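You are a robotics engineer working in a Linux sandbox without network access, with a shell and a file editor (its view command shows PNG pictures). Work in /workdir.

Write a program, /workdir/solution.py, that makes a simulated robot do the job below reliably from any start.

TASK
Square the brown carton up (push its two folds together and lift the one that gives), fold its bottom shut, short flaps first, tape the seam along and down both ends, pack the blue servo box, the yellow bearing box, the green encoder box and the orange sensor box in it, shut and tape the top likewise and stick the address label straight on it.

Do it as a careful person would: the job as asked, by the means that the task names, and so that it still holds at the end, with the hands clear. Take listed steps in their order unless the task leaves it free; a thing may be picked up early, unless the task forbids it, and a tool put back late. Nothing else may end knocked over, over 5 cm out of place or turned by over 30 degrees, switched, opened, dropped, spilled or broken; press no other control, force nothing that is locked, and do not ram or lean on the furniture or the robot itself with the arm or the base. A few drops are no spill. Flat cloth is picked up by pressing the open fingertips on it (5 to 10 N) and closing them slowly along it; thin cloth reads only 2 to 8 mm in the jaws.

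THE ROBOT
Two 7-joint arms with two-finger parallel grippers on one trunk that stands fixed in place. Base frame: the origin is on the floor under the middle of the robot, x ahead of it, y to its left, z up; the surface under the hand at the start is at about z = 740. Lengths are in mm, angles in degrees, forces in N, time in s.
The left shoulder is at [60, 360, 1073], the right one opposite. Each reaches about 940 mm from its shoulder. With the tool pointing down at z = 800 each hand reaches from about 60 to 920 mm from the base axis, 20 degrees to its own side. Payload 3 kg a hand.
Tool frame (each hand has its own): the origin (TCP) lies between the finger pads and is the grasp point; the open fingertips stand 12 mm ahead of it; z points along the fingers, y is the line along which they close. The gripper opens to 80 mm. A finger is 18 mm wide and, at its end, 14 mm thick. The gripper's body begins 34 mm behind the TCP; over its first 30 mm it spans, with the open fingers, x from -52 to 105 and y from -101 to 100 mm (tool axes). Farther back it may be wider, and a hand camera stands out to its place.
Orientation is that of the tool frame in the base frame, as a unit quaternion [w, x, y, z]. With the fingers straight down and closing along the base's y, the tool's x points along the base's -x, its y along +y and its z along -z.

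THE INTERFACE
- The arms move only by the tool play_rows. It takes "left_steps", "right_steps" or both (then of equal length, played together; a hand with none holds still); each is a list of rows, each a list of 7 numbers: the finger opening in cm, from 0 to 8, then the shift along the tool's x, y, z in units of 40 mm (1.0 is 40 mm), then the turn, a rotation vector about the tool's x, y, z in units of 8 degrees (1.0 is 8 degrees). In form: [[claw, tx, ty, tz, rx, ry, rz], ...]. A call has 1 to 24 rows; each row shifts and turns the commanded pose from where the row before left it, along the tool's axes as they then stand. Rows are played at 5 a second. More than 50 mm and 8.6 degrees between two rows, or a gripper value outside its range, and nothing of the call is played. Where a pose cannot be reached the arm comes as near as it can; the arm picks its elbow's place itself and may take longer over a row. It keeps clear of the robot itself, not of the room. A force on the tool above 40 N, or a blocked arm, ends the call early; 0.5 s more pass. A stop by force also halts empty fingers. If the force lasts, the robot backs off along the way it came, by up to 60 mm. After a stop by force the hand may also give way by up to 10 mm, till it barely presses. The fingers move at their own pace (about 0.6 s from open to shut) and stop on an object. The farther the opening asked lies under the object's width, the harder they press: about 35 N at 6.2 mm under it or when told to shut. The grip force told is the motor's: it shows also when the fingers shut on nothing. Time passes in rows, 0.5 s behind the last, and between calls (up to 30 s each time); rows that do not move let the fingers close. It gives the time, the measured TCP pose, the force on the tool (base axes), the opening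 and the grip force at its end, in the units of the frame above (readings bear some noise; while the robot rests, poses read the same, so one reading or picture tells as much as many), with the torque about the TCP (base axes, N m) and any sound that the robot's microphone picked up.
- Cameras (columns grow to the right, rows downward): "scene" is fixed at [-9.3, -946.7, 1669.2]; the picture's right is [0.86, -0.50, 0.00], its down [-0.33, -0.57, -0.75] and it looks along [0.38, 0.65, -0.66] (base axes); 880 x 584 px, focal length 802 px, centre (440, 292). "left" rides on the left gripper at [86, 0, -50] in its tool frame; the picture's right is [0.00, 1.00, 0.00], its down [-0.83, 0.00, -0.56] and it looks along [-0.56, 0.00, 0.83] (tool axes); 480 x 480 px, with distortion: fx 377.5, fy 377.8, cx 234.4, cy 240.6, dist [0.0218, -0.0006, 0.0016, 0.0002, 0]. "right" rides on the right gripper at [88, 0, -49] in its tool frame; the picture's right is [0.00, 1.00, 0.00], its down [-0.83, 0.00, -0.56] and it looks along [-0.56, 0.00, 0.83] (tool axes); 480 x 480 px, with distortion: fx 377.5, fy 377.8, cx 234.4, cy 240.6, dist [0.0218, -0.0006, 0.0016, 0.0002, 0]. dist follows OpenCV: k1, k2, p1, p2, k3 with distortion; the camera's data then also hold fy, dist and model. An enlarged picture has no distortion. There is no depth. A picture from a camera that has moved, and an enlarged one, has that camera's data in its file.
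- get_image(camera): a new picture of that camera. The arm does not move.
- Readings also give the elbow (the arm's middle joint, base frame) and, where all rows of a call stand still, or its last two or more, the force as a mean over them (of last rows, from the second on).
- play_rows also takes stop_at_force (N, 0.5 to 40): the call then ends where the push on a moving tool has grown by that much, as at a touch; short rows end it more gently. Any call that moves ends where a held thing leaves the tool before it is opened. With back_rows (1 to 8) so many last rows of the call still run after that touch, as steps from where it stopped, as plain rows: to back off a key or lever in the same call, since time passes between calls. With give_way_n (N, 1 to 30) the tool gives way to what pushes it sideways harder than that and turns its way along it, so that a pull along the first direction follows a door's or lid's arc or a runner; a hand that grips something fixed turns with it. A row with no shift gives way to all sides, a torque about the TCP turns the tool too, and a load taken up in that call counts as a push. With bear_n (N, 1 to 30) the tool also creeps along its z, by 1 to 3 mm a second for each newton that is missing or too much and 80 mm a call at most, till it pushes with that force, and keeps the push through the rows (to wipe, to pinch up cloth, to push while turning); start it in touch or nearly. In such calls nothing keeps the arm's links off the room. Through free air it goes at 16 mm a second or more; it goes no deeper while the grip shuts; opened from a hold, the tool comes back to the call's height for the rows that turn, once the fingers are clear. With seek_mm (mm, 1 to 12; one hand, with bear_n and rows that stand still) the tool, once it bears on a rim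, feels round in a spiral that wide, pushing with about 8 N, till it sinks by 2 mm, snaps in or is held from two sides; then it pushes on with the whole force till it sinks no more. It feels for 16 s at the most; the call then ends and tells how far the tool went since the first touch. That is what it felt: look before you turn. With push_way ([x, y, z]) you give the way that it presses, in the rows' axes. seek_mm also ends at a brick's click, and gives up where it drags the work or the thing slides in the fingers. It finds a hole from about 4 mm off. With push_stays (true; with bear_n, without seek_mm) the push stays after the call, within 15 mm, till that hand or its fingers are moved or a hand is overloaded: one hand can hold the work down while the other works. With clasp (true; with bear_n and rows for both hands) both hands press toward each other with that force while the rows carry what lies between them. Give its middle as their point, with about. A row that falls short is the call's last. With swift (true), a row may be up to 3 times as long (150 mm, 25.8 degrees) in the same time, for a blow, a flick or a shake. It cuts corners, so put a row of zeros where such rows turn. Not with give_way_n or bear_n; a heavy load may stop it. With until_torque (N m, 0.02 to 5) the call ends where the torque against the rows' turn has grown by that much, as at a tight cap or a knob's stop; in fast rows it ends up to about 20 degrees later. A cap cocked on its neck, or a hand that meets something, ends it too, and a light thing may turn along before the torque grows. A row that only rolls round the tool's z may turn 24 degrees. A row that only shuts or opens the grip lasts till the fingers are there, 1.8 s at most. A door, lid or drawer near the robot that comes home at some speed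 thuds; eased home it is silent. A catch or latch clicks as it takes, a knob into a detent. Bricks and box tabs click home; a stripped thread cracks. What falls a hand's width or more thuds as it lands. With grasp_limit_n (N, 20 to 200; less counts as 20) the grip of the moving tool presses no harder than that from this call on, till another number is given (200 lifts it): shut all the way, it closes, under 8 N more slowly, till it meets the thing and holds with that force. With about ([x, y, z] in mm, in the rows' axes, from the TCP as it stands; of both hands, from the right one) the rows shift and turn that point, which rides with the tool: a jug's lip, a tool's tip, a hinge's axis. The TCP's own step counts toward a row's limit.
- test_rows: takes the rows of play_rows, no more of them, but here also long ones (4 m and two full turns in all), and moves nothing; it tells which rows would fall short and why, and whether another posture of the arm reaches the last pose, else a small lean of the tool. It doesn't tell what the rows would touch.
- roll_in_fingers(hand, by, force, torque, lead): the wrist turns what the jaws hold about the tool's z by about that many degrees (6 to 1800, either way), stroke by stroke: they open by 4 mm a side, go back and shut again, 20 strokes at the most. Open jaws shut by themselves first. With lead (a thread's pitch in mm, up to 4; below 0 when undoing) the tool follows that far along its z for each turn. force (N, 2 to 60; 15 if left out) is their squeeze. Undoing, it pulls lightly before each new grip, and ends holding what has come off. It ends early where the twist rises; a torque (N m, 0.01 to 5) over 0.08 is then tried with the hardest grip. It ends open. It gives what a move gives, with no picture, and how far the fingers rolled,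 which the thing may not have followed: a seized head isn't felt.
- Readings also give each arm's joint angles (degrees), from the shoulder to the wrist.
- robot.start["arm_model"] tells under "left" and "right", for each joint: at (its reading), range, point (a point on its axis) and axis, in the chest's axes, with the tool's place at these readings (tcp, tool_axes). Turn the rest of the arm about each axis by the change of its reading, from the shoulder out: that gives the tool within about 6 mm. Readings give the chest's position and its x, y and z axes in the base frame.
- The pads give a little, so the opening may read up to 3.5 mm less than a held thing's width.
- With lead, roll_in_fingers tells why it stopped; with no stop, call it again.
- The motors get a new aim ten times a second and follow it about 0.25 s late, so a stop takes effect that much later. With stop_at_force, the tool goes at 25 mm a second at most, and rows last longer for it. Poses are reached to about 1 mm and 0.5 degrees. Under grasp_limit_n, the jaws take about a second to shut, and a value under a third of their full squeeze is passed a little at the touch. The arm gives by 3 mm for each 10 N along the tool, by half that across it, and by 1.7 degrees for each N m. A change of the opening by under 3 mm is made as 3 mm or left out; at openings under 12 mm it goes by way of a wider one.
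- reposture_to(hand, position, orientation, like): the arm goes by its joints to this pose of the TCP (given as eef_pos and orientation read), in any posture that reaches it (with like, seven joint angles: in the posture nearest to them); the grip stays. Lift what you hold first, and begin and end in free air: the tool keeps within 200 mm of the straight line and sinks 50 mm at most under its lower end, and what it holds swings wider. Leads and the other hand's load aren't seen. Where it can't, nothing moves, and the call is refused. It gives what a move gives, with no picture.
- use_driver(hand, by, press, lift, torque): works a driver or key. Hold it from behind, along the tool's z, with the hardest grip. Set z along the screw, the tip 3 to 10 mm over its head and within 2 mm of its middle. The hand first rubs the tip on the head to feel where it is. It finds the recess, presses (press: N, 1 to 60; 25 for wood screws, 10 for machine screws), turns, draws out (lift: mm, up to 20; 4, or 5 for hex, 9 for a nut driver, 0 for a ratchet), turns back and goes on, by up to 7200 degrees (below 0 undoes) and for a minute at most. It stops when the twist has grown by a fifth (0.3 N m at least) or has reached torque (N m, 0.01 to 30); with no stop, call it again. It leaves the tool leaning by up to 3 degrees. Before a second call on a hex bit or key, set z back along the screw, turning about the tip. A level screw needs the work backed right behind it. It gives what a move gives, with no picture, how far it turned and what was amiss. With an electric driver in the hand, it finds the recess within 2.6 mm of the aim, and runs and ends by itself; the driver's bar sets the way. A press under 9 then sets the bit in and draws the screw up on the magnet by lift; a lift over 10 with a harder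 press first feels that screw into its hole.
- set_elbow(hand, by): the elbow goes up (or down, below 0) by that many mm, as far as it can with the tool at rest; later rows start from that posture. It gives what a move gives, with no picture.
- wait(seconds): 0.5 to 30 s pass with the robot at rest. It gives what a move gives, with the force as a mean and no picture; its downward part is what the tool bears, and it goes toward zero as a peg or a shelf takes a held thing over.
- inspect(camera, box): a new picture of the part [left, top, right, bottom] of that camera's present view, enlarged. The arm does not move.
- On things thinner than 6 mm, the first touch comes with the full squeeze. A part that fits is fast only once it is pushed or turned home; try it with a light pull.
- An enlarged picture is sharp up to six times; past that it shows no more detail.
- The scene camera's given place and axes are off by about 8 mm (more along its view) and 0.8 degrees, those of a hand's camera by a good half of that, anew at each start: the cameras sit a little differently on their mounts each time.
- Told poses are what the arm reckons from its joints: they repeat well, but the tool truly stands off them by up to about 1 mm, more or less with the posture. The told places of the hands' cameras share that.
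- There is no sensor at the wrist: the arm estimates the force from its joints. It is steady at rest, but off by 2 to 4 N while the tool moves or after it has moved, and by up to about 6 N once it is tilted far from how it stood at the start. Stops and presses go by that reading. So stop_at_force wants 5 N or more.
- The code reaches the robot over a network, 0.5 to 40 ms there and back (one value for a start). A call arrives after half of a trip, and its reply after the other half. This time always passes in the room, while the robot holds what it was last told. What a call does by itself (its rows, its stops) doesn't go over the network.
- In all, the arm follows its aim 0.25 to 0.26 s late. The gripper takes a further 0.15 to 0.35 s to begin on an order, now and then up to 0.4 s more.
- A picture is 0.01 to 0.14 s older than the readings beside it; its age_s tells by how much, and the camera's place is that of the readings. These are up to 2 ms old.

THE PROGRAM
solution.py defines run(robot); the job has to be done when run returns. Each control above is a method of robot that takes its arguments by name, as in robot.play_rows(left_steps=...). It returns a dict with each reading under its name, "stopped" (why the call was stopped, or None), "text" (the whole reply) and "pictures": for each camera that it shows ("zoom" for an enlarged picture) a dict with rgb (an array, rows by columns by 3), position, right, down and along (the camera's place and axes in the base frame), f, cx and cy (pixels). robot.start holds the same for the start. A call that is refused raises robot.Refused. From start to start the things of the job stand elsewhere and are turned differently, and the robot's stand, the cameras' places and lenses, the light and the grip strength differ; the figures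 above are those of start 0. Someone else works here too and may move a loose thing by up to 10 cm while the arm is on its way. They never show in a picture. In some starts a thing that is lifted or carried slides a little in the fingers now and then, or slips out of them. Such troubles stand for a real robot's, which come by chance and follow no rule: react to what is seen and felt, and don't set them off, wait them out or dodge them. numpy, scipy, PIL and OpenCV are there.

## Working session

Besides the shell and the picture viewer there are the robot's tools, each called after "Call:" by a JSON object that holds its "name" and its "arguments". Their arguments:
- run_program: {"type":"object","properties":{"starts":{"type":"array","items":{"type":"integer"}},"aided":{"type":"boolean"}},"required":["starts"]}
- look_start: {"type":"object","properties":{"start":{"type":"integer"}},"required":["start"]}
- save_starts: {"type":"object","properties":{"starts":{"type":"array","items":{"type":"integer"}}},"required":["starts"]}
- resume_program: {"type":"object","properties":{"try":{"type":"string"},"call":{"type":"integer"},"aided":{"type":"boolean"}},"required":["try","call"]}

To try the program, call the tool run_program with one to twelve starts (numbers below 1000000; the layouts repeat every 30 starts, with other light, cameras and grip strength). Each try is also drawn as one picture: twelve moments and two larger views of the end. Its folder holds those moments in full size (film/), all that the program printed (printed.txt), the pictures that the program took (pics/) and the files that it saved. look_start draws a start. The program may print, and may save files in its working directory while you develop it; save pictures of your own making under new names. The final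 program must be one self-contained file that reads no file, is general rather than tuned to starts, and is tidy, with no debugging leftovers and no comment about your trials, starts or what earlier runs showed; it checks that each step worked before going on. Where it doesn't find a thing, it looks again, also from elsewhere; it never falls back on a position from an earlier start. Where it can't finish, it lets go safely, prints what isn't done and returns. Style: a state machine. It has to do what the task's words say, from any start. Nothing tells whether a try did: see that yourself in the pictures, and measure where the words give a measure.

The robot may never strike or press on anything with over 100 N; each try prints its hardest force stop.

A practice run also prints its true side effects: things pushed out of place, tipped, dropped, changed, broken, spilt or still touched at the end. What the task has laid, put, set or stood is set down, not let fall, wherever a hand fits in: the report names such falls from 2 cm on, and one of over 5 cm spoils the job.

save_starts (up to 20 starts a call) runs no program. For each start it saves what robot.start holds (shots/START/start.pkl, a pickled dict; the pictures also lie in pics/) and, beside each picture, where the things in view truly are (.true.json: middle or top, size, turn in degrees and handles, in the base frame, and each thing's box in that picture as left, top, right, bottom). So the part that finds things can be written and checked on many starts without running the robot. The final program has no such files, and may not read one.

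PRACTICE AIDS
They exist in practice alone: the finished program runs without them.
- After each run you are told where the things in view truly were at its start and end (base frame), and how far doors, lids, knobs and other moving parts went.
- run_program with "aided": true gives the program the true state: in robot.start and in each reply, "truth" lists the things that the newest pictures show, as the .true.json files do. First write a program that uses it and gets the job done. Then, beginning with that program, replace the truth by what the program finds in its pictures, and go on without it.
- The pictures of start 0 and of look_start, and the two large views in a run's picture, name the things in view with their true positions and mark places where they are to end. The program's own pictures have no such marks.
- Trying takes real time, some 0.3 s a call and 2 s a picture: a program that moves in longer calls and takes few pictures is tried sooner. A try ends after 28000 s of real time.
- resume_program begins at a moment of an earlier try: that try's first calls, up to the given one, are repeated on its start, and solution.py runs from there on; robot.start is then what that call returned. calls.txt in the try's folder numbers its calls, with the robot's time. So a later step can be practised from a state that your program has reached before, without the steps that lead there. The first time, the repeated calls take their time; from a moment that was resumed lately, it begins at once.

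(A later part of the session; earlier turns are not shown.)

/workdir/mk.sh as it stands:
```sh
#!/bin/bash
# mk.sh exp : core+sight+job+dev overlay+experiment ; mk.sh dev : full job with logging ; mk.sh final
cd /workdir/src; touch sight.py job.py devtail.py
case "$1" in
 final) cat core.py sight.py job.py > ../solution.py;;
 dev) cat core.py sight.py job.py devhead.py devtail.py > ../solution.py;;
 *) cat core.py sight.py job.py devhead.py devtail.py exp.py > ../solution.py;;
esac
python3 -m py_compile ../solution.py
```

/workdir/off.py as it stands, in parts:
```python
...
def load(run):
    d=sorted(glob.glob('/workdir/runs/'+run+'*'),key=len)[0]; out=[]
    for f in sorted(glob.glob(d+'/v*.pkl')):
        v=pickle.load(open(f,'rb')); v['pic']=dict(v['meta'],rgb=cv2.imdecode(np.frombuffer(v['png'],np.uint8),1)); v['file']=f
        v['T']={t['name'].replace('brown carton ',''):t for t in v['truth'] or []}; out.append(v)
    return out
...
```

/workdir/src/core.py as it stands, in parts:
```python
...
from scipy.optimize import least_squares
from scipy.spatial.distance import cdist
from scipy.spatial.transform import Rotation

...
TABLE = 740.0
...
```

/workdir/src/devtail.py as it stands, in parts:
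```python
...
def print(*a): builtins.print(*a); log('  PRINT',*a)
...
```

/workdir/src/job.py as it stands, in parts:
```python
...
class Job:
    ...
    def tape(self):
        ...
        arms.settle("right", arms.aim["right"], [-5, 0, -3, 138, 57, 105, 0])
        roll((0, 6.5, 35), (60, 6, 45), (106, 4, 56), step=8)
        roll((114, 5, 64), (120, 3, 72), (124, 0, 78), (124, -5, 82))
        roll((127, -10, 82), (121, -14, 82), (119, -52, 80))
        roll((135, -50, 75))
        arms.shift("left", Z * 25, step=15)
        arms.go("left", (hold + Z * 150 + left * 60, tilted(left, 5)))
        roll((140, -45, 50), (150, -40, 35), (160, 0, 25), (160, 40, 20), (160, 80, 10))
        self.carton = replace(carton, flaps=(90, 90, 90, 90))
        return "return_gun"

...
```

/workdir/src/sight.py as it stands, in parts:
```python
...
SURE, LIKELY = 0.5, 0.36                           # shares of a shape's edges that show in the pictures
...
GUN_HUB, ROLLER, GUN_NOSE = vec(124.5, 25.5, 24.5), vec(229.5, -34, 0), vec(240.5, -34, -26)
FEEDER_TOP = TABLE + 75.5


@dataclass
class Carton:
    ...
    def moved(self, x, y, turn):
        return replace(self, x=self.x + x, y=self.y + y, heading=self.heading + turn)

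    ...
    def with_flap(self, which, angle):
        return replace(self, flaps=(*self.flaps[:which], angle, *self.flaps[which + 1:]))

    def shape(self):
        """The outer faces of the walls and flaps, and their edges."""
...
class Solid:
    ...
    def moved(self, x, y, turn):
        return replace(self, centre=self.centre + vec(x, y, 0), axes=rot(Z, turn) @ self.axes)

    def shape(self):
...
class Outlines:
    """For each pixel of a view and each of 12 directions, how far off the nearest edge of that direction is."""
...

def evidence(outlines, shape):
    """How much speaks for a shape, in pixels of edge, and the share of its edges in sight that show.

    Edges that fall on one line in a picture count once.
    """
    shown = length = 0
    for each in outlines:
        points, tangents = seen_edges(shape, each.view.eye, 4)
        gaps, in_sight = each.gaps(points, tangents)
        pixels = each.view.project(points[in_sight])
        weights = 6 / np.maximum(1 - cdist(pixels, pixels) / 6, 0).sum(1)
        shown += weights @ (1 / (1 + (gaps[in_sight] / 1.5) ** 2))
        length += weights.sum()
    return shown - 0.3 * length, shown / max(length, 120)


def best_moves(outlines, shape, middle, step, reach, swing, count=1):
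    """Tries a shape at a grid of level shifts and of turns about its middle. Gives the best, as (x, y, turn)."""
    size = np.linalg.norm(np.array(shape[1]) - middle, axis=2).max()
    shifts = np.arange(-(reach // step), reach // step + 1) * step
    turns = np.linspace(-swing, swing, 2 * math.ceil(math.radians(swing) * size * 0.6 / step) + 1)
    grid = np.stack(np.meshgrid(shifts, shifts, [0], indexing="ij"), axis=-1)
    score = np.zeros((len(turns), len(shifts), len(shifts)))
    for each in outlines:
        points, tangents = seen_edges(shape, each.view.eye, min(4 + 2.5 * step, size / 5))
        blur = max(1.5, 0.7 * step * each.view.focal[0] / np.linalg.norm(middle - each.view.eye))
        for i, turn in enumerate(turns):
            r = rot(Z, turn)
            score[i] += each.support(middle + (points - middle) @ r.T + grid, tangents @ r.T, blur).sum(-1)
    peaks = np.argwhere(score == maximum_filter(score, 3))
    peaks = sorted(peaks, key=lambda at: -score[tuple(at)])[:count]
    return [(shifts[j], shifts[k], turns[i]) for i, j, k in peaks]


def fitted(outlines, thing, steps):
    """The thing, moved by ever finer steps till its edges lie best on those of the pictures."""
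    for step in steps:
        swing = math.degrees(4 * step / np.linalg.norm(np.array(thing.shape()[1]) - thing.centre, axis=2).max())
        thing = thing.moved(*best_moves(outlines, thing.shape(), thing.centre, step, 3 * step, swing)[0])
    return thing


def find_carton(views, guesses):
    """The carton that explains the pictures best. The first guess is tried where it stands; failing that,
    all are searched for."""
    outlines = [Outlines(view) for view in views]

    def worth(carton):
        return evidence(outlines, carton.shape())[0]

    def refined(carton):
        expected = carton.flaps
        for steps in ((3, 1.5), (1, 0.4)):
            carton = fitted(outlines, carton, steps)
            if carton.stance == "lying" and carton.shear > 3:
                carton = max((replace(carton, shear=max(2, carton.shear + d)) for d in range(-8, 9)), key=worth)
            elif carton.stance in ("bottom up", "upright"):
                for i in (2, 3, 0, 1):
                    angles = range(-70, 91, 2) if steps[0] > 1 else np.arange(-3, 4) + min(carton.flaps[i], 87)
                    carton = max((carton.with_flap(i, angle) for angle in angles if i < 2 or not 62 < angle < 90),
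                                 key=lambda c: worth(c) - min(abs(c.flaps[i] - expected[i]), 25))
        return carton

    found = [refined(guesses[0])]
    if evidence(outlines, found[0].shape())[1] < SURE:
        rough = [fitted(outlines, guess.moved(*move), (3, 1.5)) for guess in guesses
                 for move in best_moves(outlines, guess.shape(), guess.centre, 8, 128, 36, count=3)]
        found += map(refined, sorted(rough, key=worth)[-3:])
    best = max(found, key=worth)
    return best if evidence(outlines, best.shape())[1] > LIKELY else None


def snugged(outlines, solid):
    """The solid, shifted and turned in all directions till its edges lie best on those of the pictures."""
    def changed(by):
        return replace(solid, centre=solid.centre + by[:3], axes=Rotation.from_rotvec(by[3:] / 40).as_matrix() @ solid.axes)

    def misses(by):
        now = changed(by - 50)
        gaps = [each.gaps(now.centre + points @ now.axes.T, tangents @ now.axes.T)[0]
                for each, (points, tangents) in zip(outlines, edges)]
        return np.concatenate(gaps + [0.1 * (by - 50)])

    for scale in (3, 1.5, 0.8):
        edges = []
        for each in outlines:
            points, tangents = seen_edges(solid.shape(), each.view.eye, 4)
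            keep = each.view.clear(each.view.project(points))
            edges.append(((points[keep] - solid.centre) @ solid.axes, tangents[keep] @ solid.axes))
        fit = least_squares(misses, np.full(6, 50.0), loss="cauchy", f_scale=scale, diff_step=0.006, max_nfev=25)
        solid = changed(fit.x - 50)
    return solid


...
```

```bash
cd /workdir && cat ec.py ecs.py && cat src/devhead.py src/devtail.py
```

```text
from off import *
from multiprocessing import Pool
def one(c):
    name,vs,gs,t=c
    t0=time.time(); s=find_carton(vs,gs); dt=time.time()-t0
    O=[Outlines(v) for v in vs]
    sh=evidence(O,s.shape())[1] if s else 0; st=evidence(O,t.shape())[1] if t else 0
    if s and t: e='d %5.1f %5.1f h %5.1f s %3.0f f %s'%(s.x-t.x,s.y-t.y,wrap(s.heading-t.heading),s.shear-t.shear,np.round(np.array(s.flaps)-t.flaps).astype(int).tolist())
    else: e='---'
    return '%s %-50s %s sh %.2f (true %.2f) %.1fs %s'%(name,fmt(t),e,sh,st,dt,'' if s and t and s.stance==t.stance else fmt(s))
if __name__=='__main__':
    cs=list(cases(sys.argv[1]))
    with Pool(2) as p:
        for l in p.imap(one,cs): print(l,flush=True)
import sys,re,numpy as np
E=[];S=[]
for l in open(sys.argv[1]):
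    m=re.search(r'd +(\S+) +(\S+) h +(\S+) s +(\S+) f (\[.*?\]) sh (\S+) .*\) (\S+)s',l)
    if not m: print(l[:150].rstrip()); continue
    e=[float(m[1]),float(m[2]),(float(m[3])+90)%180-90]; f=np.abs(eval(m[5])).max(); E.append(e); S.append((float(m[6]),float(m[7])))
    if np.hypot(*e[:2])>3 or abs(e[2])>1.6 or f>7 or float(m[6])<.52: print(re.sub(' +',' ',l)[:150].rstrip())
print(len(E),np.round(np.std(E,0),2),'share',np.percentile(S,[0,10,50],axis=0)[:,0],'time',np.mean(S,0)[1])
# ======== DEV overlay (logging, dumps) ========
import builtins, pickle, time, traceback
np.set_printoptions(precision=1,suppress=True,linewidth=200)
def log(*a):
    with open('log.txt','a') as f: builtins.print(*a,file=f)
DEV=dict(n=0,tag='',truth={},calls=0,verbose=True)
def note_truth(r):
    if r.get('truth'):
        DEV['truth']={t['name'].replace('brown carton ',''):t for t in r['truth']}
def flapstate():
    t=DEV['truth']
    return ' '.join(''.join(w[0] for w in n.split())+'=%g'%t[n]['now'] for n in sorted(t) if 'now' in t[n] and abs(t[n]['now'])>.5)
_play,_settle,_grip=Arms.play,Arms.settle,Arms.grip
def _line(s,hs,what):
    note_truth(s.reply)
    for k in s.reply:
        if 'joints allow' not in k and not k.startswith(('left_','right_','chest','hardest')) and k not in('clock','stopped','text','pictures','truth','stops so far'): log('  ??',k,str(s.reply[k])[:200])
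    if s.reply['stopped']: log('  stopped:',s.reply['stopped'][:200])
    fr=traceback.extract_stack()[:-2]
    who=[f for f in fr if f.name not in('go','both','shift','play','<lambda>')][-1]
    for h in hs:
        p,R=s.pose(h)
        log('%.1f'%s.reply['clock'],'%s:%d'%(who.name,who.lineno),what+h[0],np.round(s.aim[h][0]).astype(int),'e',p-s.aim[h][0],'F',s.force(h),'op',s.opening(h),*(['gf',s.reply[h+'_gripper_force']] if what=='G' else []),'q',np.round(s.reply[h+'_joint angles']).astype(int).tolist())
def play(s,paths,*a,**k):
    try: return _play(s,paths,*a,**k)
    finally: _line(s,paths,'')
def settle(s,h,*a,**k):
    try: return _settle(s,h,*a,**k)
    finally: _line(s,[h],'S')
def grip(s,h,*a,**k):
    try: return _grip(s,h,*a,**k)
    finally: _line(s,[h],'G')
def picture(s,hand):
    r=s.robot.get_image(camera=hand); pic=r['pictures'][hand]; note_truth(r)
    DEV['n']+=1
    meta={k:v for k,v in pic.items() if k!='rgb'}
    with open('v%03d.pkl'%DEV['n'],'wb') as f:
        pickle.dump(dict(meta=meta,png=cv2.imencode('.png',pic['rgb'])[1].tobytes(),hand=hand,tag=DEV['tag'],truth=r.get('truth'),pose=s.pose(hand),opening=s.opening(hand),other=s.pose([h for h in HANDS if h!=hand][0])),f)
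    return pic
Arms.play,Arms.settle,Arms.grip,Arms.picture=play,settle,grip,picture

class Counting:
    def __init__(s,robot): s.robot=robot; s.start=robot.start; s.Refused=robot.Refused
    def __getattr__(s,name):
        f=getattr(s.robot,name)
        def call(**k):
            try: r=f(**k)
            except s.robot.Refused as e: log('  REFUSED',name,str(e)[:200]); raise
            DEV['calls']+=1
            if 'left_eef_pos' in r: DEV['moved']=DEV['calls']
            return r
        return call
_view=Job.view
def view(s,hand):
    v=_view(s,hand); v.T=dict(DEV['truth']); v.n=DEV['n']; return v
Job.view=view
def freeze(v):
    if isinstance(v,(Carton,Solid)): return ('@'+type(v).__name__,dict(v.__dict__))
    if isinstance(v,dict): return {k:freeze(x) for k,x in v.items()}
    if isinstance(v,(list,tuple)): return type(v)(freeze(x) for x in v)
    return v
def thaw(v):
    if isinstance(v,tuple) and len(v)==2 and isinstance(v[0],str) and v[0][0]=='@': return globals()[v[0][1:]](**v[1])
    if isinstance(v,dict): return {k:thaw(x) for k,x in v.items()}
    if isinstance(v,(list,tuple)): return type(v)(thaw(x) for x in v)
    return v
class StopHere(Exception): pass
_step=Job.step
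def step(s,state):
    DEV['tag']='calib' if state=='calibrate' else state; DEV['k']=DEV.get('k',0)+1; DEV['job']=s
    log('== #%d'%DEV['k'],state,'t=%.0f'%s.arms.reply['clock'],'call',DEV.get('moved',0),'cpu %.0f'%time.process_time())
    with open('state%03d.pkl'%DEV['k'],'wb') as f: pickle.dump(dict(job={k:freeze(v) for k,v in s.__dict__.items() if k!='arms'},state=state,aim=s.arms.aim,jaws=s.arms.jaws,call=DEV.get('moved',0),n=DEV['n'],k=DEV['k'],model=s.arms.model,chest=s.arms.chest),f)
    stop=globals().get('STOP_AT')
    if stop and eval(stop,dict(globals(),s=s,state=state,k=DEV['k'])): raise StopHere
    if state=='recover':
        DEV['recovers']=DEV.get('recovers',0)+1
        if DEV['recovers']>globals().get('MAX_RECOVER',99): s.view('left'); s.view('right'); raise StopHere
    return _step(s,state)
Job.step=step
def print(*a): builtins.print(*a); log('  PRINT',*a)
def run(robot):
    robot=Counting(robot); state='calibrate'
    if 'RESUME' in globals():
        import base64
        d=pickle.loads(base64.b64decode(RESUME)); robot.start=dict(robot.start,arm_model=d['model']); robot.start['chest position']=d['chest']
    job=Job(robot)
    if 'RESUME' in globals():
        job.__dict__.update({k:thaw(v) for k,v in d['job'].items()})
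        job.arms.aim,job.arms.jaws=d['aim'],d['jaws']; DEV.update(calls=d['call'],moved=d['call'],n=d['n'],k=d['k']-1); state=globals().get('FORCE_STATE',d['state'])
    try: globals().get('experiment',Job.run)(job,state)
    except StopHere: pass
def merged(views):
    T={}
    for v in views: T.update(v.T)
    return T
def true_carton(T,guess):
    P=lambda n: vec(*T[n]['pivot'])
    parts={n:t for n,t in T.items() if 'pivot' in t}
    k=T.get('brown carton')
    for end,stance in (('bottom','bottom up'),('top','upright')):
        fl={n.split()[0]:t for n,t in parts.items() if end+' flap' in n}
        zc=Carton(stance,0,0,0).centre[2]
        if ({'front','back'}<=set(fl) or {'left','right'}<=set(fl)) and all(abs(t['pivot'][2]-zc-49)<9 for t in fl.values()):
            pv={n:at_height(t['pivot'],0) for n,t in fl.items()}
            if 'front' in fl and 'back' in fl: c=(pv['front']+pv['back'])/2; h=heading_of(pv['front']-pv['back'])+90
            if 'left' in fl and 'right' in fl: c=(pv['left']+pv['right'])/2; h=heading_of(pv['left']-pv['right'])
            h=wrap(h-45,180)+45; ang=[90.]*4
            for n,t in fl.items():
                d=pv[n]-c; ang[int(np.argmax([d@way(h),-d@way(h),d@way(h+90),-d@way(h+90)]))]=t['now']
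            return Carton(stance,c[0],c[1],h,90,tuple(ang))
    if 'right wall' in parts and abs(T['right wall']['axis'][2])<.2:
        w=-vec(*T['right wall']['axis']); u=np.cross(w,Z); sh=T['right wall']['now']
        if abs(P('right wall')[2]-743)<6 and abs(wrap(heading_of(u)+90))<50:
            if sh<10 and 'back wall' in T: u=unit(at_height(P('back wall')-P('right wall'),0))
            c=P('right wall')+unit(u)*(80*cosd(sh)-110); return Carton('lying',c[0],c[1],heading_of(u),sh)
    if k and abs(k['centre'][2]-854)<6:
        w=[n for n in parts if n.endswith('wall')]; a=vec(*T[w[0]]['axis']); h=wrap(heading_of(a),180); kc=vec(*k['centre']); n=way(h+90)
        c=kc+n*82*np.sign((vec(*T[w[0]]['centre'])-kc)@n); return Carton('on end',c[0],c[1],h)
    log('  no truth',{n:(t.get('pivot'),t.get('now')) for n,t in parts.items()},k)
def fmt(c): return c and '%s %.1f %.1f h%.1f s%.0f %s'%(c.stance,c.x,c.y,c.heading,c.shear,np.round(c.flaps).astype(int).tolist())
def fs(b): return b and '%s h%.1f tilt %.0f'%(b.centre,b.heading,math.degrees(math.acos(min(1,abs(b.axes[2]).max()))))
def ft(T,name):
    t=[v for n,v in T.items() if n.startswith(name)]
    return t and '%s h%s tilt %s'%(t[0]['centre'],t[0].get('yaw'),t[0].get('tilt'))
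_find_carton=find_carton
def find_carton(views,guesses):
    T=merged(views); t0=time.process_time()
    try: t=true_carton(T,guesses[0]) if T else None
    except Exception as e: t=None
    with open('c%03d.pkl'%views[-1].n,'wb') as f: pickle.dump(dict(views=[v.n for v in views],guesses=[g.__dict__ for g in guesses],truth=t and t.__dict__),f)
    seen=_find_carton(views,guesses)
    log('  CARTON v%d'%views[-1].n,'seen',fmt(seen),'%.2f'%evidence([Outlines(v) for v in views],seen.shape())[1] if seen else '','| true',fmt(t),'| %.0fs'%(time.process_time()-t0))
    return seen
_find_gun,_find_box,_find_label,_closely,_taped=find_gun,find_box,find_label,Job.look_closely,taped_places
def share(views,b): return '%.2f'%evidence([Outlines(v) for v in views],b.shape())[1] if b else ''
def find_gun(vs):
    view=vs[-1]; g=_find_gun(vs); t=view.T.get('red tape gun')
    log('  GUN v%d'%view.n,fs(g),share(vs,g),'| true',t and (vec(*t['centre'])-88*way(t['yaw'])-17.5*way(t['yaw']+90),t['yaw'],t['tilt'])); return g
def find_box(outlines,name):
    b=_find_box(outlines,name); vs=[o.view for o in outlines]
    log('  BOX v%d'%vs[-1].n,name,fs(b),share(vs,b),'| true',ft(merged(vs),name)); return b
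def find_label(vs,*a):
    b=_find_label(vs,*a); log('  LABEL v%d'%vs[-1].n,fs(b),share(vs,b),'| true',ft(merged(vs),'address label')); return b
_best_solid=best_solid
def best_solid(*a,**k):
    DEV['best']=_best_solid(*a,**k); return DEV['best']
def look_closely(s,thing,*a,**k):
    try: return _closely(s,thing,*a,**k)
    finally: log('  CLOSE v%d'%DEV['n'],fs(thing),'->',fs(DEV['best']))
Job.look_closely=look_closely
def taped_places(view,carton,places):
    r=_taped(view,carton,places); log('  TAPE v%d'%view.n,''.join('#' if x else '.' for x in r)); return r
```

```bash
cd /workdir && python3 - <<'E'
import re
s=open('src/sight.py').read()
old=open('old/sight_064.py').read()
a=old.index('def evidence('); b=old.index('def best_moves(')
i=s.index('def evidence('); j=s.index('def best_moves(')
s=s[:i]+old[a:b]+s[j:]
i=s.index('def find_carton('); j=s.index('def snugged(')
s=s[:i]+'''def find_carton(views, guesses):
    """The carton that explains the pictures best. The first guess is tried near where it stands; failing that,
    all are searched for. Flaps that are guessed to be taped down are taken to be so."""
    outlines = [Outlines(view) for view in views]

    def worth(carton):
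        return evidence(outlines, carton.shape())[0]

    def searched(guess, *grid):
        moves = best_moves(outlines, guess.shape(), guess.centre, *grid, count=3)
        return [fitted(outlines, guess.moved(*move), (3, 1.5)) for move in moves]

    def refined(carton):
        expected = carton.flaps
        for steps in ((3, 1.5), (1, 0.4)):
            carton = fitted(outlines, carton, steps)
            if carton.stance == "lying" and carton.shear > 3:
                carton = max((replace(carton, shear=max(2, carton.shear + d)) for d in range(-8, 9)), key=worth)
            elif carton.stance in ("bottom up", "upright") and expected != TAPED_DOWN:
                for i in (2, 3, 0, 1):
                    angles = range(-14, 91, 2) if i < 2 else [*range(-70, 63, 2), 90]
                    angles = angles if steps[0] > 1 else np.arange(-3, 4) + min(carton.flaps[i], 87)
                    carton = max((carton.with_flap(i, angle) for angle in angles if i < 2 or not 62 < angle < 90),
                                 key=lambda c: worth(c) - min(abs(c.flaps[i] - expected[i]), 50))
        return carton

    found = [refined(guesses[0]), refined(max(searched(guesses[0], 3, 24, 6), key=worth))]
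    if evidence(outlines, max(found, key=worth).shape())[1] < SURE:
        rough = [carton for guess in guesses for carton in searched(guess, 8, 128, 36)]
        found += map(refined, sorted(rough, key=worth)[-3:])
    best = max(found, key=worth)
    return best if evidence(outlines, best.shape())[1] > LIKELY else None


'''+s[j:]
s=s.replace("FEEDER_TOP = TABLE + 75.5\n","FEEDER_TOP = TABLE + 75.5\nTAPED_DOWN = (90.0,) * 4\n")
open('src/sight.py','w').write(s)
c=open('src/core.py').read().replace("from scipy.spatial.distance import cdist\n","")
open('src/core.py','w').write(c)
j=open('src/job.py').read().replace("flaps=(90, 90, 90, 90))","flaps=TAPED_DOWN)")
open('src/job.py','w').write(j)
E
cat off.py; ./mk.sh dev; ls runs | tail -30
```

```text
# offline helpers: load the program's parts and dumped views
import pickle,glob,sys,os,time
import numpy as np, cv2
np.set_printoptions(precision=1,suppress=True,linewidth=200)
exec(open('/workdir/src/core.py').read()+open('/workdir/src/sight.py').read(),globals())
def load(run):
    d=sorted(glob.glob('/workdir/runs/'+run+'*'),key=len)[0]; out=[]
    for f in sorted(glob.glob(d+'/v*.pkl')):
        v=pickle.load(open(f,'rb')); v['pic']=dict(v['meta'],rgb=cv2.imdecode(np.frombuffer(v['png'],np.uint8),1)); v['file']=f
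        v['T']={t['name'].replace('brown carton ',''):t for t in v['truth'] or []}; out.append(v)
    return out
def mounts_of(run,vs=None):
    d=sorted(glob.glob('/workdir/runs/'+run+'*'),key=len)[0]; f='/workdir/cal/%s.pkl'%(os.path.basename(d) if os.path.exists(d+'/v001.pkl') else d.split('_')[-1])
    if not os.path.exists(f):
        os.makedirs('/workdir/cal',exist_ok=True)
        pickle.dump(mount_errors([(v['hand'],View(v['pic'])) for v in (vs or load(run)) if v['tag']=='calib'])[0],open(f,'wb'))
    return pickle.load(open(f,'rb'))
def gains_of(run,vs):
    d=sorted(glob.glob('/workdir/runs/'+run+'*'),key=len)[0]; f='/workdir/cal/g%s.pkl'%(os.path.basename(d) if os.path.exists(d+'/v001.pkl') else d.split('_')[-1])
    if not os.path.exists(f): pickle.dump({h:colour_gains([View(v['pic']) for v in vs if v['tag']=='calib' and v['hand']==h]) for h in HANDS},open(f,'wb'))
    return pickle.load(open(f,'rb'))
def views(run):
    vs=load(run); m=mounts_of(run,vs)
    G=gains_of(run,vs)
    for v in vs: v['view']=View(v['pic'],m[v['hand']],G[v['hand']])
    return vs
def ortho(view,o,ex,ey,xr,yr,res=0.5,grid=10):
    xs=np.arange(xr[0],xr[1],res); ys=np.arange(yr[1],yr[0],-res)
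    P=np.array(o,float)+xs[None,:,None]*np.array(ex,float)+ys[:,None,None]*np.array(ey,float)
    uv=view.project(P).astype(np.float32); im=cv2.remap(view.rgb,uv[...,0],uv[...,1],cv2.INTER_CUBIC)
    if grid:
        ov=im.copy()
        for g in range(int(np.ceil(xr[0]/grid))*grid,int(xr[1]),grid):
            c=int(round((g-xr[0])/res)); cv2.line(ov,(c,0),(c,im.shape[0]),(0,255,255) if g%50==0 else (255,255,255),1)
        for g in range(int(np.ceil(yr[0]/grid))*grid,int(yr[1]),grid):
            c=int(round((yr[1]-g)/res)); cv2.line(ov,(0,c),(im.shape[1],c),(0,255,255) if g%50==0 else (255,255,255),1)
        im=cv2.addWeighted(ov,.3,im,.7,0)
        for g in range(int(np.ceil(xr[0]/50))*50,int(xr[1]),50): cv2.putText(im,str(g),(int((g-xr[0])/res),12),0,.45,(255,255,0),1)
        for g in range(int(np.ceil(yr[0]/50))*50,int(yr[1]),50): cv2.putText(im,str(g),(0,int((yr[1]-g)/res)),0,.45,(255,255,0),1)
    return im
def show(ims,cols=3,w=None,f='/workdir/m.png'):
    if w: ims=[cv2.resize(i,(w,int(i.shape[0]*w/i.shape[1])),interpolation=cv2.INTER_AREA if w<i.shape[1] else cv2.INTER_CUBIC) for i in ims]
    H=max(i.shape[0] for i in ims); W=max(i.shape[1] for i in ims); M=np.zeros((H*((len(ims)+cols-1)//cols),W*min(cols,len(ims)),3),np.uint8)
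    for k,i in enumerate(ims): M[k//cols*H:k//cols*H+i.shape[0],k%cols*W:k%cols*W+i.shape[1]]=i
    cv2.imwrite(f,M[...,::-1])
def cases(pat):
    for d in sorted(glob.glob('/workdir/runs/'+pat+'*')):
        name=os.path.basename(d); cs=sorted(glob.glob(d+'/c[0-9]*.pkl'))
        if not cs: continue
        vs={int(v['file'][-7:-4]):v for v in views(name)}
        for f in cs:
            c=pickle.load(open(f,'rb'))
            yield name+'/'+f[-7:-4],[vs[i]['view'] for i in c['views']],[Carton(**g) for g in c['guesses']],c['truth'] and Carton(**c['truth'])
def fmt(c): return c and '%s %.1f %.1f h%.1f s%.0f %s'%(c.stance,c.x,c.y,c.heading,c.shear,np.round(c.flaps).astype(int).tolist())
def draw(view,shape,edges=True,zoom=1):
    O=Outlines(view); im=view.rgb.copy()
    if edges: im[O.distance.min(0)==0]=(255,255,255)
    im=cv2.resize(im,None,fx=zoom,fy=zoom,interpolation=cv2.INTER_NEAREST if edges else cv2.INTER_CUBIC)
    P,T=seen_edges(shape,view.eye,6); S=O.support(P,T,1.5)
    for (u,v),s in zip((view.project(P)+.5)*zoom-.5,S): cv2.circle(im,(int(round(u)),int(round(v))),1,(0,255,0) if s>.4 else (255,0,0),-1)
    return np.ascontiguousarray(np.rot90(im,2))
058_start5
058_start6
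059_start10
060_start0
060_start1
060_start11
060_start12
060_start13
060_start14
060_start15
060_start17
060_start18
060_start19
060_start2
060_start3
061_start19
062_start3
063_start3
064_start1
064_start12
064_start14
064_start15
064_start17
064_start18
064_start19
064_start2
064_start20
064_start21
064_start22
064_start23
```

```bash
cd /workdir && (OMP_NUM_THREADS=1 timeout 570 python3 ec.py 064_start2 > /tmp/ec2.txt; python3 ecs.py /tmp/ec2.txt)
```

```text
064_start2/040 bottom up 440.0 -205.0 h0.5 s90 [92, 91, 90, 90] d -3.4 -0.6 h -0.5 s 0 f [-66, -2, 0, 0] sh 0.59 (true 0.58) 4.9s
064_start2/117 upright 445.0 -194.5 h39.7 s90 [92, 94, 90, 90] d -3.2 -0.6 h 0.1 s 0 f [-2, -4, 0, 0] sh 0.64 (true 0.56) 1.6s
064_start21/024 bottom up 440.0 -212.0 h90.0 s90 [90, 92, 0, 0] d 1.9 -3.1 h 0.1 s 0 f [0, -2, 0, 0] sh 0.64 (true 0.59) 7.1s
064_start21/102 upright 441.5 -195.0 h39.4 s90 [90, 91, 90, 90] d 2.4 -2.9 h -0.2 s 0 f [0, -1, 0, 0] sh 0.60 (true 0.57) 0.9s
064_start21/106 upright 441.5 -195.0 h39.4 s90 [90, 91, 90, 90] d 1.4 -2.9 h 0.4 s 0 f [0, -2, 0, 0] sh 0.60 (true 0.57) 4.1s
064_start22/020 lying 439.2 -208.1 h-96.1 s2 [0, 0, 0, 0] d 2.1 -2.8 h 0.0 s 0 f [0, 0, 0, 0] sh 0.73 (true 0.69) 1.2s
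064_start23/031 bottom up 442.0 -199.0 h39.5 s90 [91, 91, 90, 90] d 0.5 -0.7 h -0.1 s 0 f [-1, -53, 0, 0] sh 0.58 (true 0.60) 3.8s
064_start23/033 bottom up 449.0 -204.5 h0.8 s90 [90, 91, 90, 90] d -1.1 -0.5 h -1.0 s 0 f [-58, -82, -64, 0] sh 0.55 (true 0.58) 4.0s
064_start23/037 upright 441.0 -204.5 h-0.8 s90 [1, 0, 0, 0] d -1.0 -3.9 h -0.1 s 0 f [-1, 0, -1, 3] sh 0.62 (true 0.58) 3.6s
92 [1.35 1.13 0.38] share [0.55  0.61  0.655] time 3.973913043478262
```

```bash
cd /workdir && python3 - <<'E'
import pickle
for r,n in (('064_start2',40),('064_start23',31),('064_start23',33),('064_start23',37)):
    c=pickle.load(open(f'runs/{r}/c{n:03d}.pkl','rb')); print(r,n,[(g['stance'],[int(f) for f in g['flaps']]) for g in c['guesses']])
E
grep -n "GUN\|take_gun\|PRINT\|stopped" runs/062_start3/log.txt | head -60; cat t8.py
```

```text
064_start2 40 [('bottom up', [90, 89, 90, 90]), ('bottom up', [90, 89, 90, 90])]
064_start23 31 [('bottom up', [90, 37, 90, 90])]
064_start23 33 [('bottom up', [85, 37, 30, 90]), ('bottom up', [85, 37, 30, 90])]
064_start23 37 [('upright', [0, 0, 0, 0]), ('on end', [0, 0, 0, 0])]
1:== #15 take_gun t=232 call 103 cpu 1
4:  GUN v23 [ 372.6 -560.1  769. ] h9.7 tilt 0 0.82 | true (array([ 370.8, -558.1,  769. ]), 9.0, 0)
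5:238.8 take_gun:1067 Sr [ 424 -551  989] e [-0.5 -0.4  0.3] F [1.9 0.1 0.4] op 79.8 q [-59, -23, 31, 154, 28, 41, -60]
6:240.3 take_gun:1068 r [ 424 -551  819] e [-0.3 -0.1  0.3] F [ 2.2 -2.3  0.8] op 79.8 q [-57, 11, 28, 158, 12, 5, -51]
7:241.5 take_gun:1070 r [ 424 -551  809] e [-0.6 -0.1  0.2] F [ 1.6 -0.7  0.3] op 41.9 q [-55, 13, 26, 158, 10, 3, -50]
8:243.7 take_gun:1071 r [ 424 -551  769] e [-0.6 -0.7  0. ] F [ 2.  -1.4  1.1] op 41.9 q [-49, 22, 19, 155, 8, -4, -49]
9:245.3 take_gun:1073 Gr [ 424 -551  769] e [-0.7 -0.5  0.1] F [ 1.8 -1.   1.3] op 21.9 gf 29.7 q [-49, 22, 19, 155, 8, -4, -49]
10:  ?? stopped in row 5 (right hand) the held thing left the tool; the commanded pose is now the measured one
11:  stopped: stopped in row 5 (right hand): the held thing left the tool; the commanded pose is now the measured one
12:246.6 take_gun:1076 r [ 449 -547  842] e [0. 0. 0.] F [ 0.9 -1.1  1.4] op 0.0 q [-18, 11, -5, 142, -10, 38, -25]
13:  PRINT take_gun: stopped in row 5 (right hand): the held thing left the tool; the commanded pose is now the measured one
18:== #17 take_gun t=253 call 116 cpu 2
21:  GUN v24 [ 372.9 -569.2  769. ] h9.7 tilt 0 0.80 | true (array([ 371.8, -568.1,  769. ]), 9.0, 0)
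22:260.2 take_gun:1067 Sr [ 425 -560  989] e [0.3 0.2 0.3] F [ 2.1 -1.2  1.1] op 79.8 q [-60, -22, 31, 154, 28, 41, -60]
23:261.7 take_gun:1068 r [ 425 -560  819] e [ 0.6 -0.2 -0.6] F [ 1.8 -0.8 -0.4] op 79.8 q [-57, 12, 28, 157, 13, 5, -53]
24:263.0 take_gun:1070 r [ 425 -560  809] e [ 0.6  0.2 -0.4] F [ 2.2 -0.1  0.6] op 41.8 q [-55, 14, 26, 156, 12, 3, -52]
25:265.1 take_gun:1071 r [ 425 -560  769] e [ 0.5 -0.1  0. ] F [ 1.4 -1.1  0.9] op 41.8 q [-50, 22, 20, 154, 10, -3, -52]
26:266.7 take_gun:1073 Gr [ 425 -560  769] e [ 0.5 -0.1  0. ] F [ 1.2 -0.5  0.3] op 21.9 gf 30.0 q [-50, 22, 20, 154, 10, -3, -52]
27:269.6 take_gun:1076 r [ 539 -541  919] e [-0.1  0.6 -0.1] F [ 2.3  2.3 -1.4] op 21.9 q [-11, 34, -2, 95, -17, 98, -19]
28:272.1 take_gun:1077 r [ 539 -541 1119] e [ 0.9  0.1 -0.2] F [ 2.6  0.8 -1.2] op 21.9 q [-10, 23, -3, 82, -19, 121, -26]
46:== #19 take_gun t=316 call 143 cpu 3
49:  GUN v30 [ 374.  -571.4  769. ] h9.8 tilt 0 0.81 | true (array([ 372.4, -571.5,  769. ]), 10.0, 0)
50:324.3 take_gun:1067 Sr [ 426 -562  989] e [ 0.  -0.5 -0.1] F [ 2.8 -0.5  0.1] op 79.8 q [-60, -21, 30, 153, 27, 41, -60]
51:325.8 take_gun:1068 r [ 426 -562  819] e [-0.3  0.5 -0.2] F [ 2.4 -0.9  1.2] op 79.8 q [-57, 12, 28, 157, 13, 6, -53]
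52:327.0 take_gun:1070 r [ 426 -562  809] e [-0.6  0.2 -0.5] F [ 2.  -0.7  0.3] op 41.9 q [-56, 14, 26, 156, 12, 4, -52]
53:329.1 take_gun:1071 r [ 426 -562  769] e [-0.6 -0.2  0.2] F [ 1.4 -1.2  0.4] op 41.9 q [-51, 22, 20, 154, 9, -3, -52]
54:330.8 take_gun:1073 Gr [ 426 -562  769] e [-0.6 -0.   0. ] F [ 1.6 -1.4  0.4] op 21.9 gf 29.4 q [-50, 22, 20, 154, 9, -3, -52]
55:333.8 take_gun:1076 r [ 540 -543  919] e [-0.3  0.5 -0.9] F [ 3.9  1.2 -1.3] op 21.9 q [-12, 34, -2, 95, -17, 98, -19]
56:336.4 take_gun:1077 r [ 540 -543 1119] e [ 0.1 -0.1 -0.6] F [ 3.   1.2 -1.9] op 21.9 q [-10, 24, -3, 81, -19, 121, -26]
71:== #21 take_gun t=377 call 167 cpu 4
74:  GUN v35 [ 375.5 -573.1  769. ] h10.0 tilt 0 0.80 | true (array([ 374.4, -572.5,  769. ]), 10.0, 0)
75:384.8 take_gun:1067 Sr [ 427 -564  989] e [ 0.4 -0.8 -0.3] F [ 1.2 -0.5  1. ] op 79.8 q [-66, -22, 36, 153, 30, 42, -63]
76:386.4 take_gun:1068 r [ 427 -564  819] e [ 0.8 -0.6  0.2] F [ 1.1 -0.6 -0.3] op 79.8 q [-62, 12, 30, 156, 4, 6, -47]
77:387.6 take_gun:1070 r [ 427 -564  809] e [ 0.  -0.5 -0.4] F [ 1.5 -0.9  0.1] op 41.9 q [-60, 14, 27, 156, 2, 4, -46]
78:389.9 take_gun:1071 r [ 427 -564  769] e [-0.3 -0.5  0.5] F [ 1.7 -1.2  1.2] op 41.9 q [-52, 22, 18, 154, -1, -2, -44]
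79:391.9 take_gun:1073 Gr [ 427 -564  769] e [-0.7 -0.7  0.2] F [ 1.8 -1.3  1.4] op 22.1 gf 30.6 q [-52, 22, 18, 154, -1, -3, -44]
80:394.8 take_gun:1076 r [ 542 -544  919] e [ 0.1 -0.6  0.1] F [ 1.9  1.3 -0.7] op 21.9 q [-16, 34, 3, 94, -19, 100, -17]
81:397.3 take_gun:1077 r [ 542 -544 1119] e [ 0.9 -0.5 -0.1] F [ 3.7  1.6 -2.2] op 21.9 q [-14, 24, 2, 80, -21, 122, -25]
96:== #23 take_gun t=439 call 191 cpu 5
99:  GUN v40 [ 376.2 -575.6  769. ] h10.5 tilt 0 0.79 | true (array([ 375.4, -574.5,  769. ]), 10.0, 0)
100:447.1 take_gun:1067 Sr [ 428 -566  989] e [-0.3 -0.2  0.1] F [ 3.1  0.  -0.5] op 79.8 q [-65, -22, 35, 152, 29, 42, -63]
101:448.6 take_gun:1068 r [ 428 -566  819] e [0.2 0.3 0.1] F [ 0.9 -0.9  1.9] op 79.8 q [-61, 12, 30, 156, 6, 6, -49]
102:449.8 take_gun:1070 r [ 428 -566  809] e [ 0.5  0.3 -0.2] F [2.2 0.1 0.4] op 41.9 q [-59, 14, 27, 156, 4, 4, -48]
103:451.9 take_gun:1071 r [ 428 -566  769] e [-0.7 -0.  -0.1] F [ 1.3 -0.3  0.1] op 41.9 q [-52, 22, 19, 154, 2, -2, -47]
104:453.6 take_gun:1073 Gr [ 428 -566  769] e [-0.8  0.2 -0.1] F [1.3 0.7 1.3] op 21.9 gf 30.3 q [-52, 22, 19, 154, 2, -2, -47]
105:456.5 take_gun:1076 r [ 542 -545  919] e [ 0.   0.4 -0.3] F [ 2.9  2.5 -0.8] op 21.9 q [-14, 34, 1, 94, -19, 99, -18]
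106:  ?? stopped in row 10 (right hand) the held thing left the tool; the commanded pose is now the measured one
107:  stopped: stopped in row 10 (right hand): the held thing left the tool; the commanded pose is now the measured one
108:459.4 take_gun:1077 r [ 543 -545 1119] e [0. 0. 0.] F [2.9 0.7 1.6] op 0.0 q [-13, 24, 0, 80, -20, 122, -26]
109:  PRINT take_gun: stopped in row 10 (right hand): the held thing left the tool; the commanded pose is now the measured one
111:  ?? stopped in row 1 (right hand) the held thing left the tool; the commanded pose is now the measured one
112:  stopped: stopped in row 1 (right hand): the held thing left the tool; the commanded pose is now the measured one
115:== #25 take_gun t=463 call 204 cpu 6
118:  GUN v41 None  | true (array([ 395.2, -360.6,  789. ]), -47.0, 90)
121:  GUN v42 None  | true (array([ 395.2, -360.6,  789. ]), -47.0, 90)
124:  GUN v43 None  | true (array([ 395.2, -360.6,  789. ]), -47.0, 90)
125:  PRINT take_gun: the tape gun is not to be seen
129:== #27 take_gun t=477 call 216 cpu 7
132:  GUN v44 None  | true (array([ 395.2, -360.6,  789. ]), -47.0, 90)
135:  GUN v45 None  | true (array([ 395.2, -360.6,  789. ]), -47.0, 90)
from off import *
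vs={int(v['file'][-7:-4]):v for v in load(sys.argv[1])}
show([np.ascontiguousarray(np.rot90(vs[int(n)]['pic']['rgb'],2)) for n in sys.argv[2:]],4,330 if len(sys.argv)>4 else 480)
```

```bash
cd /workdir && ./mk.sh dev && echo "MAX_RECOVER=9" >> solution.py && cp src/job.py old/job_065.py && cp src/sight.py old/sight_065.py && cp src/core.py old/core_065.py
```

```text
(no output)
```

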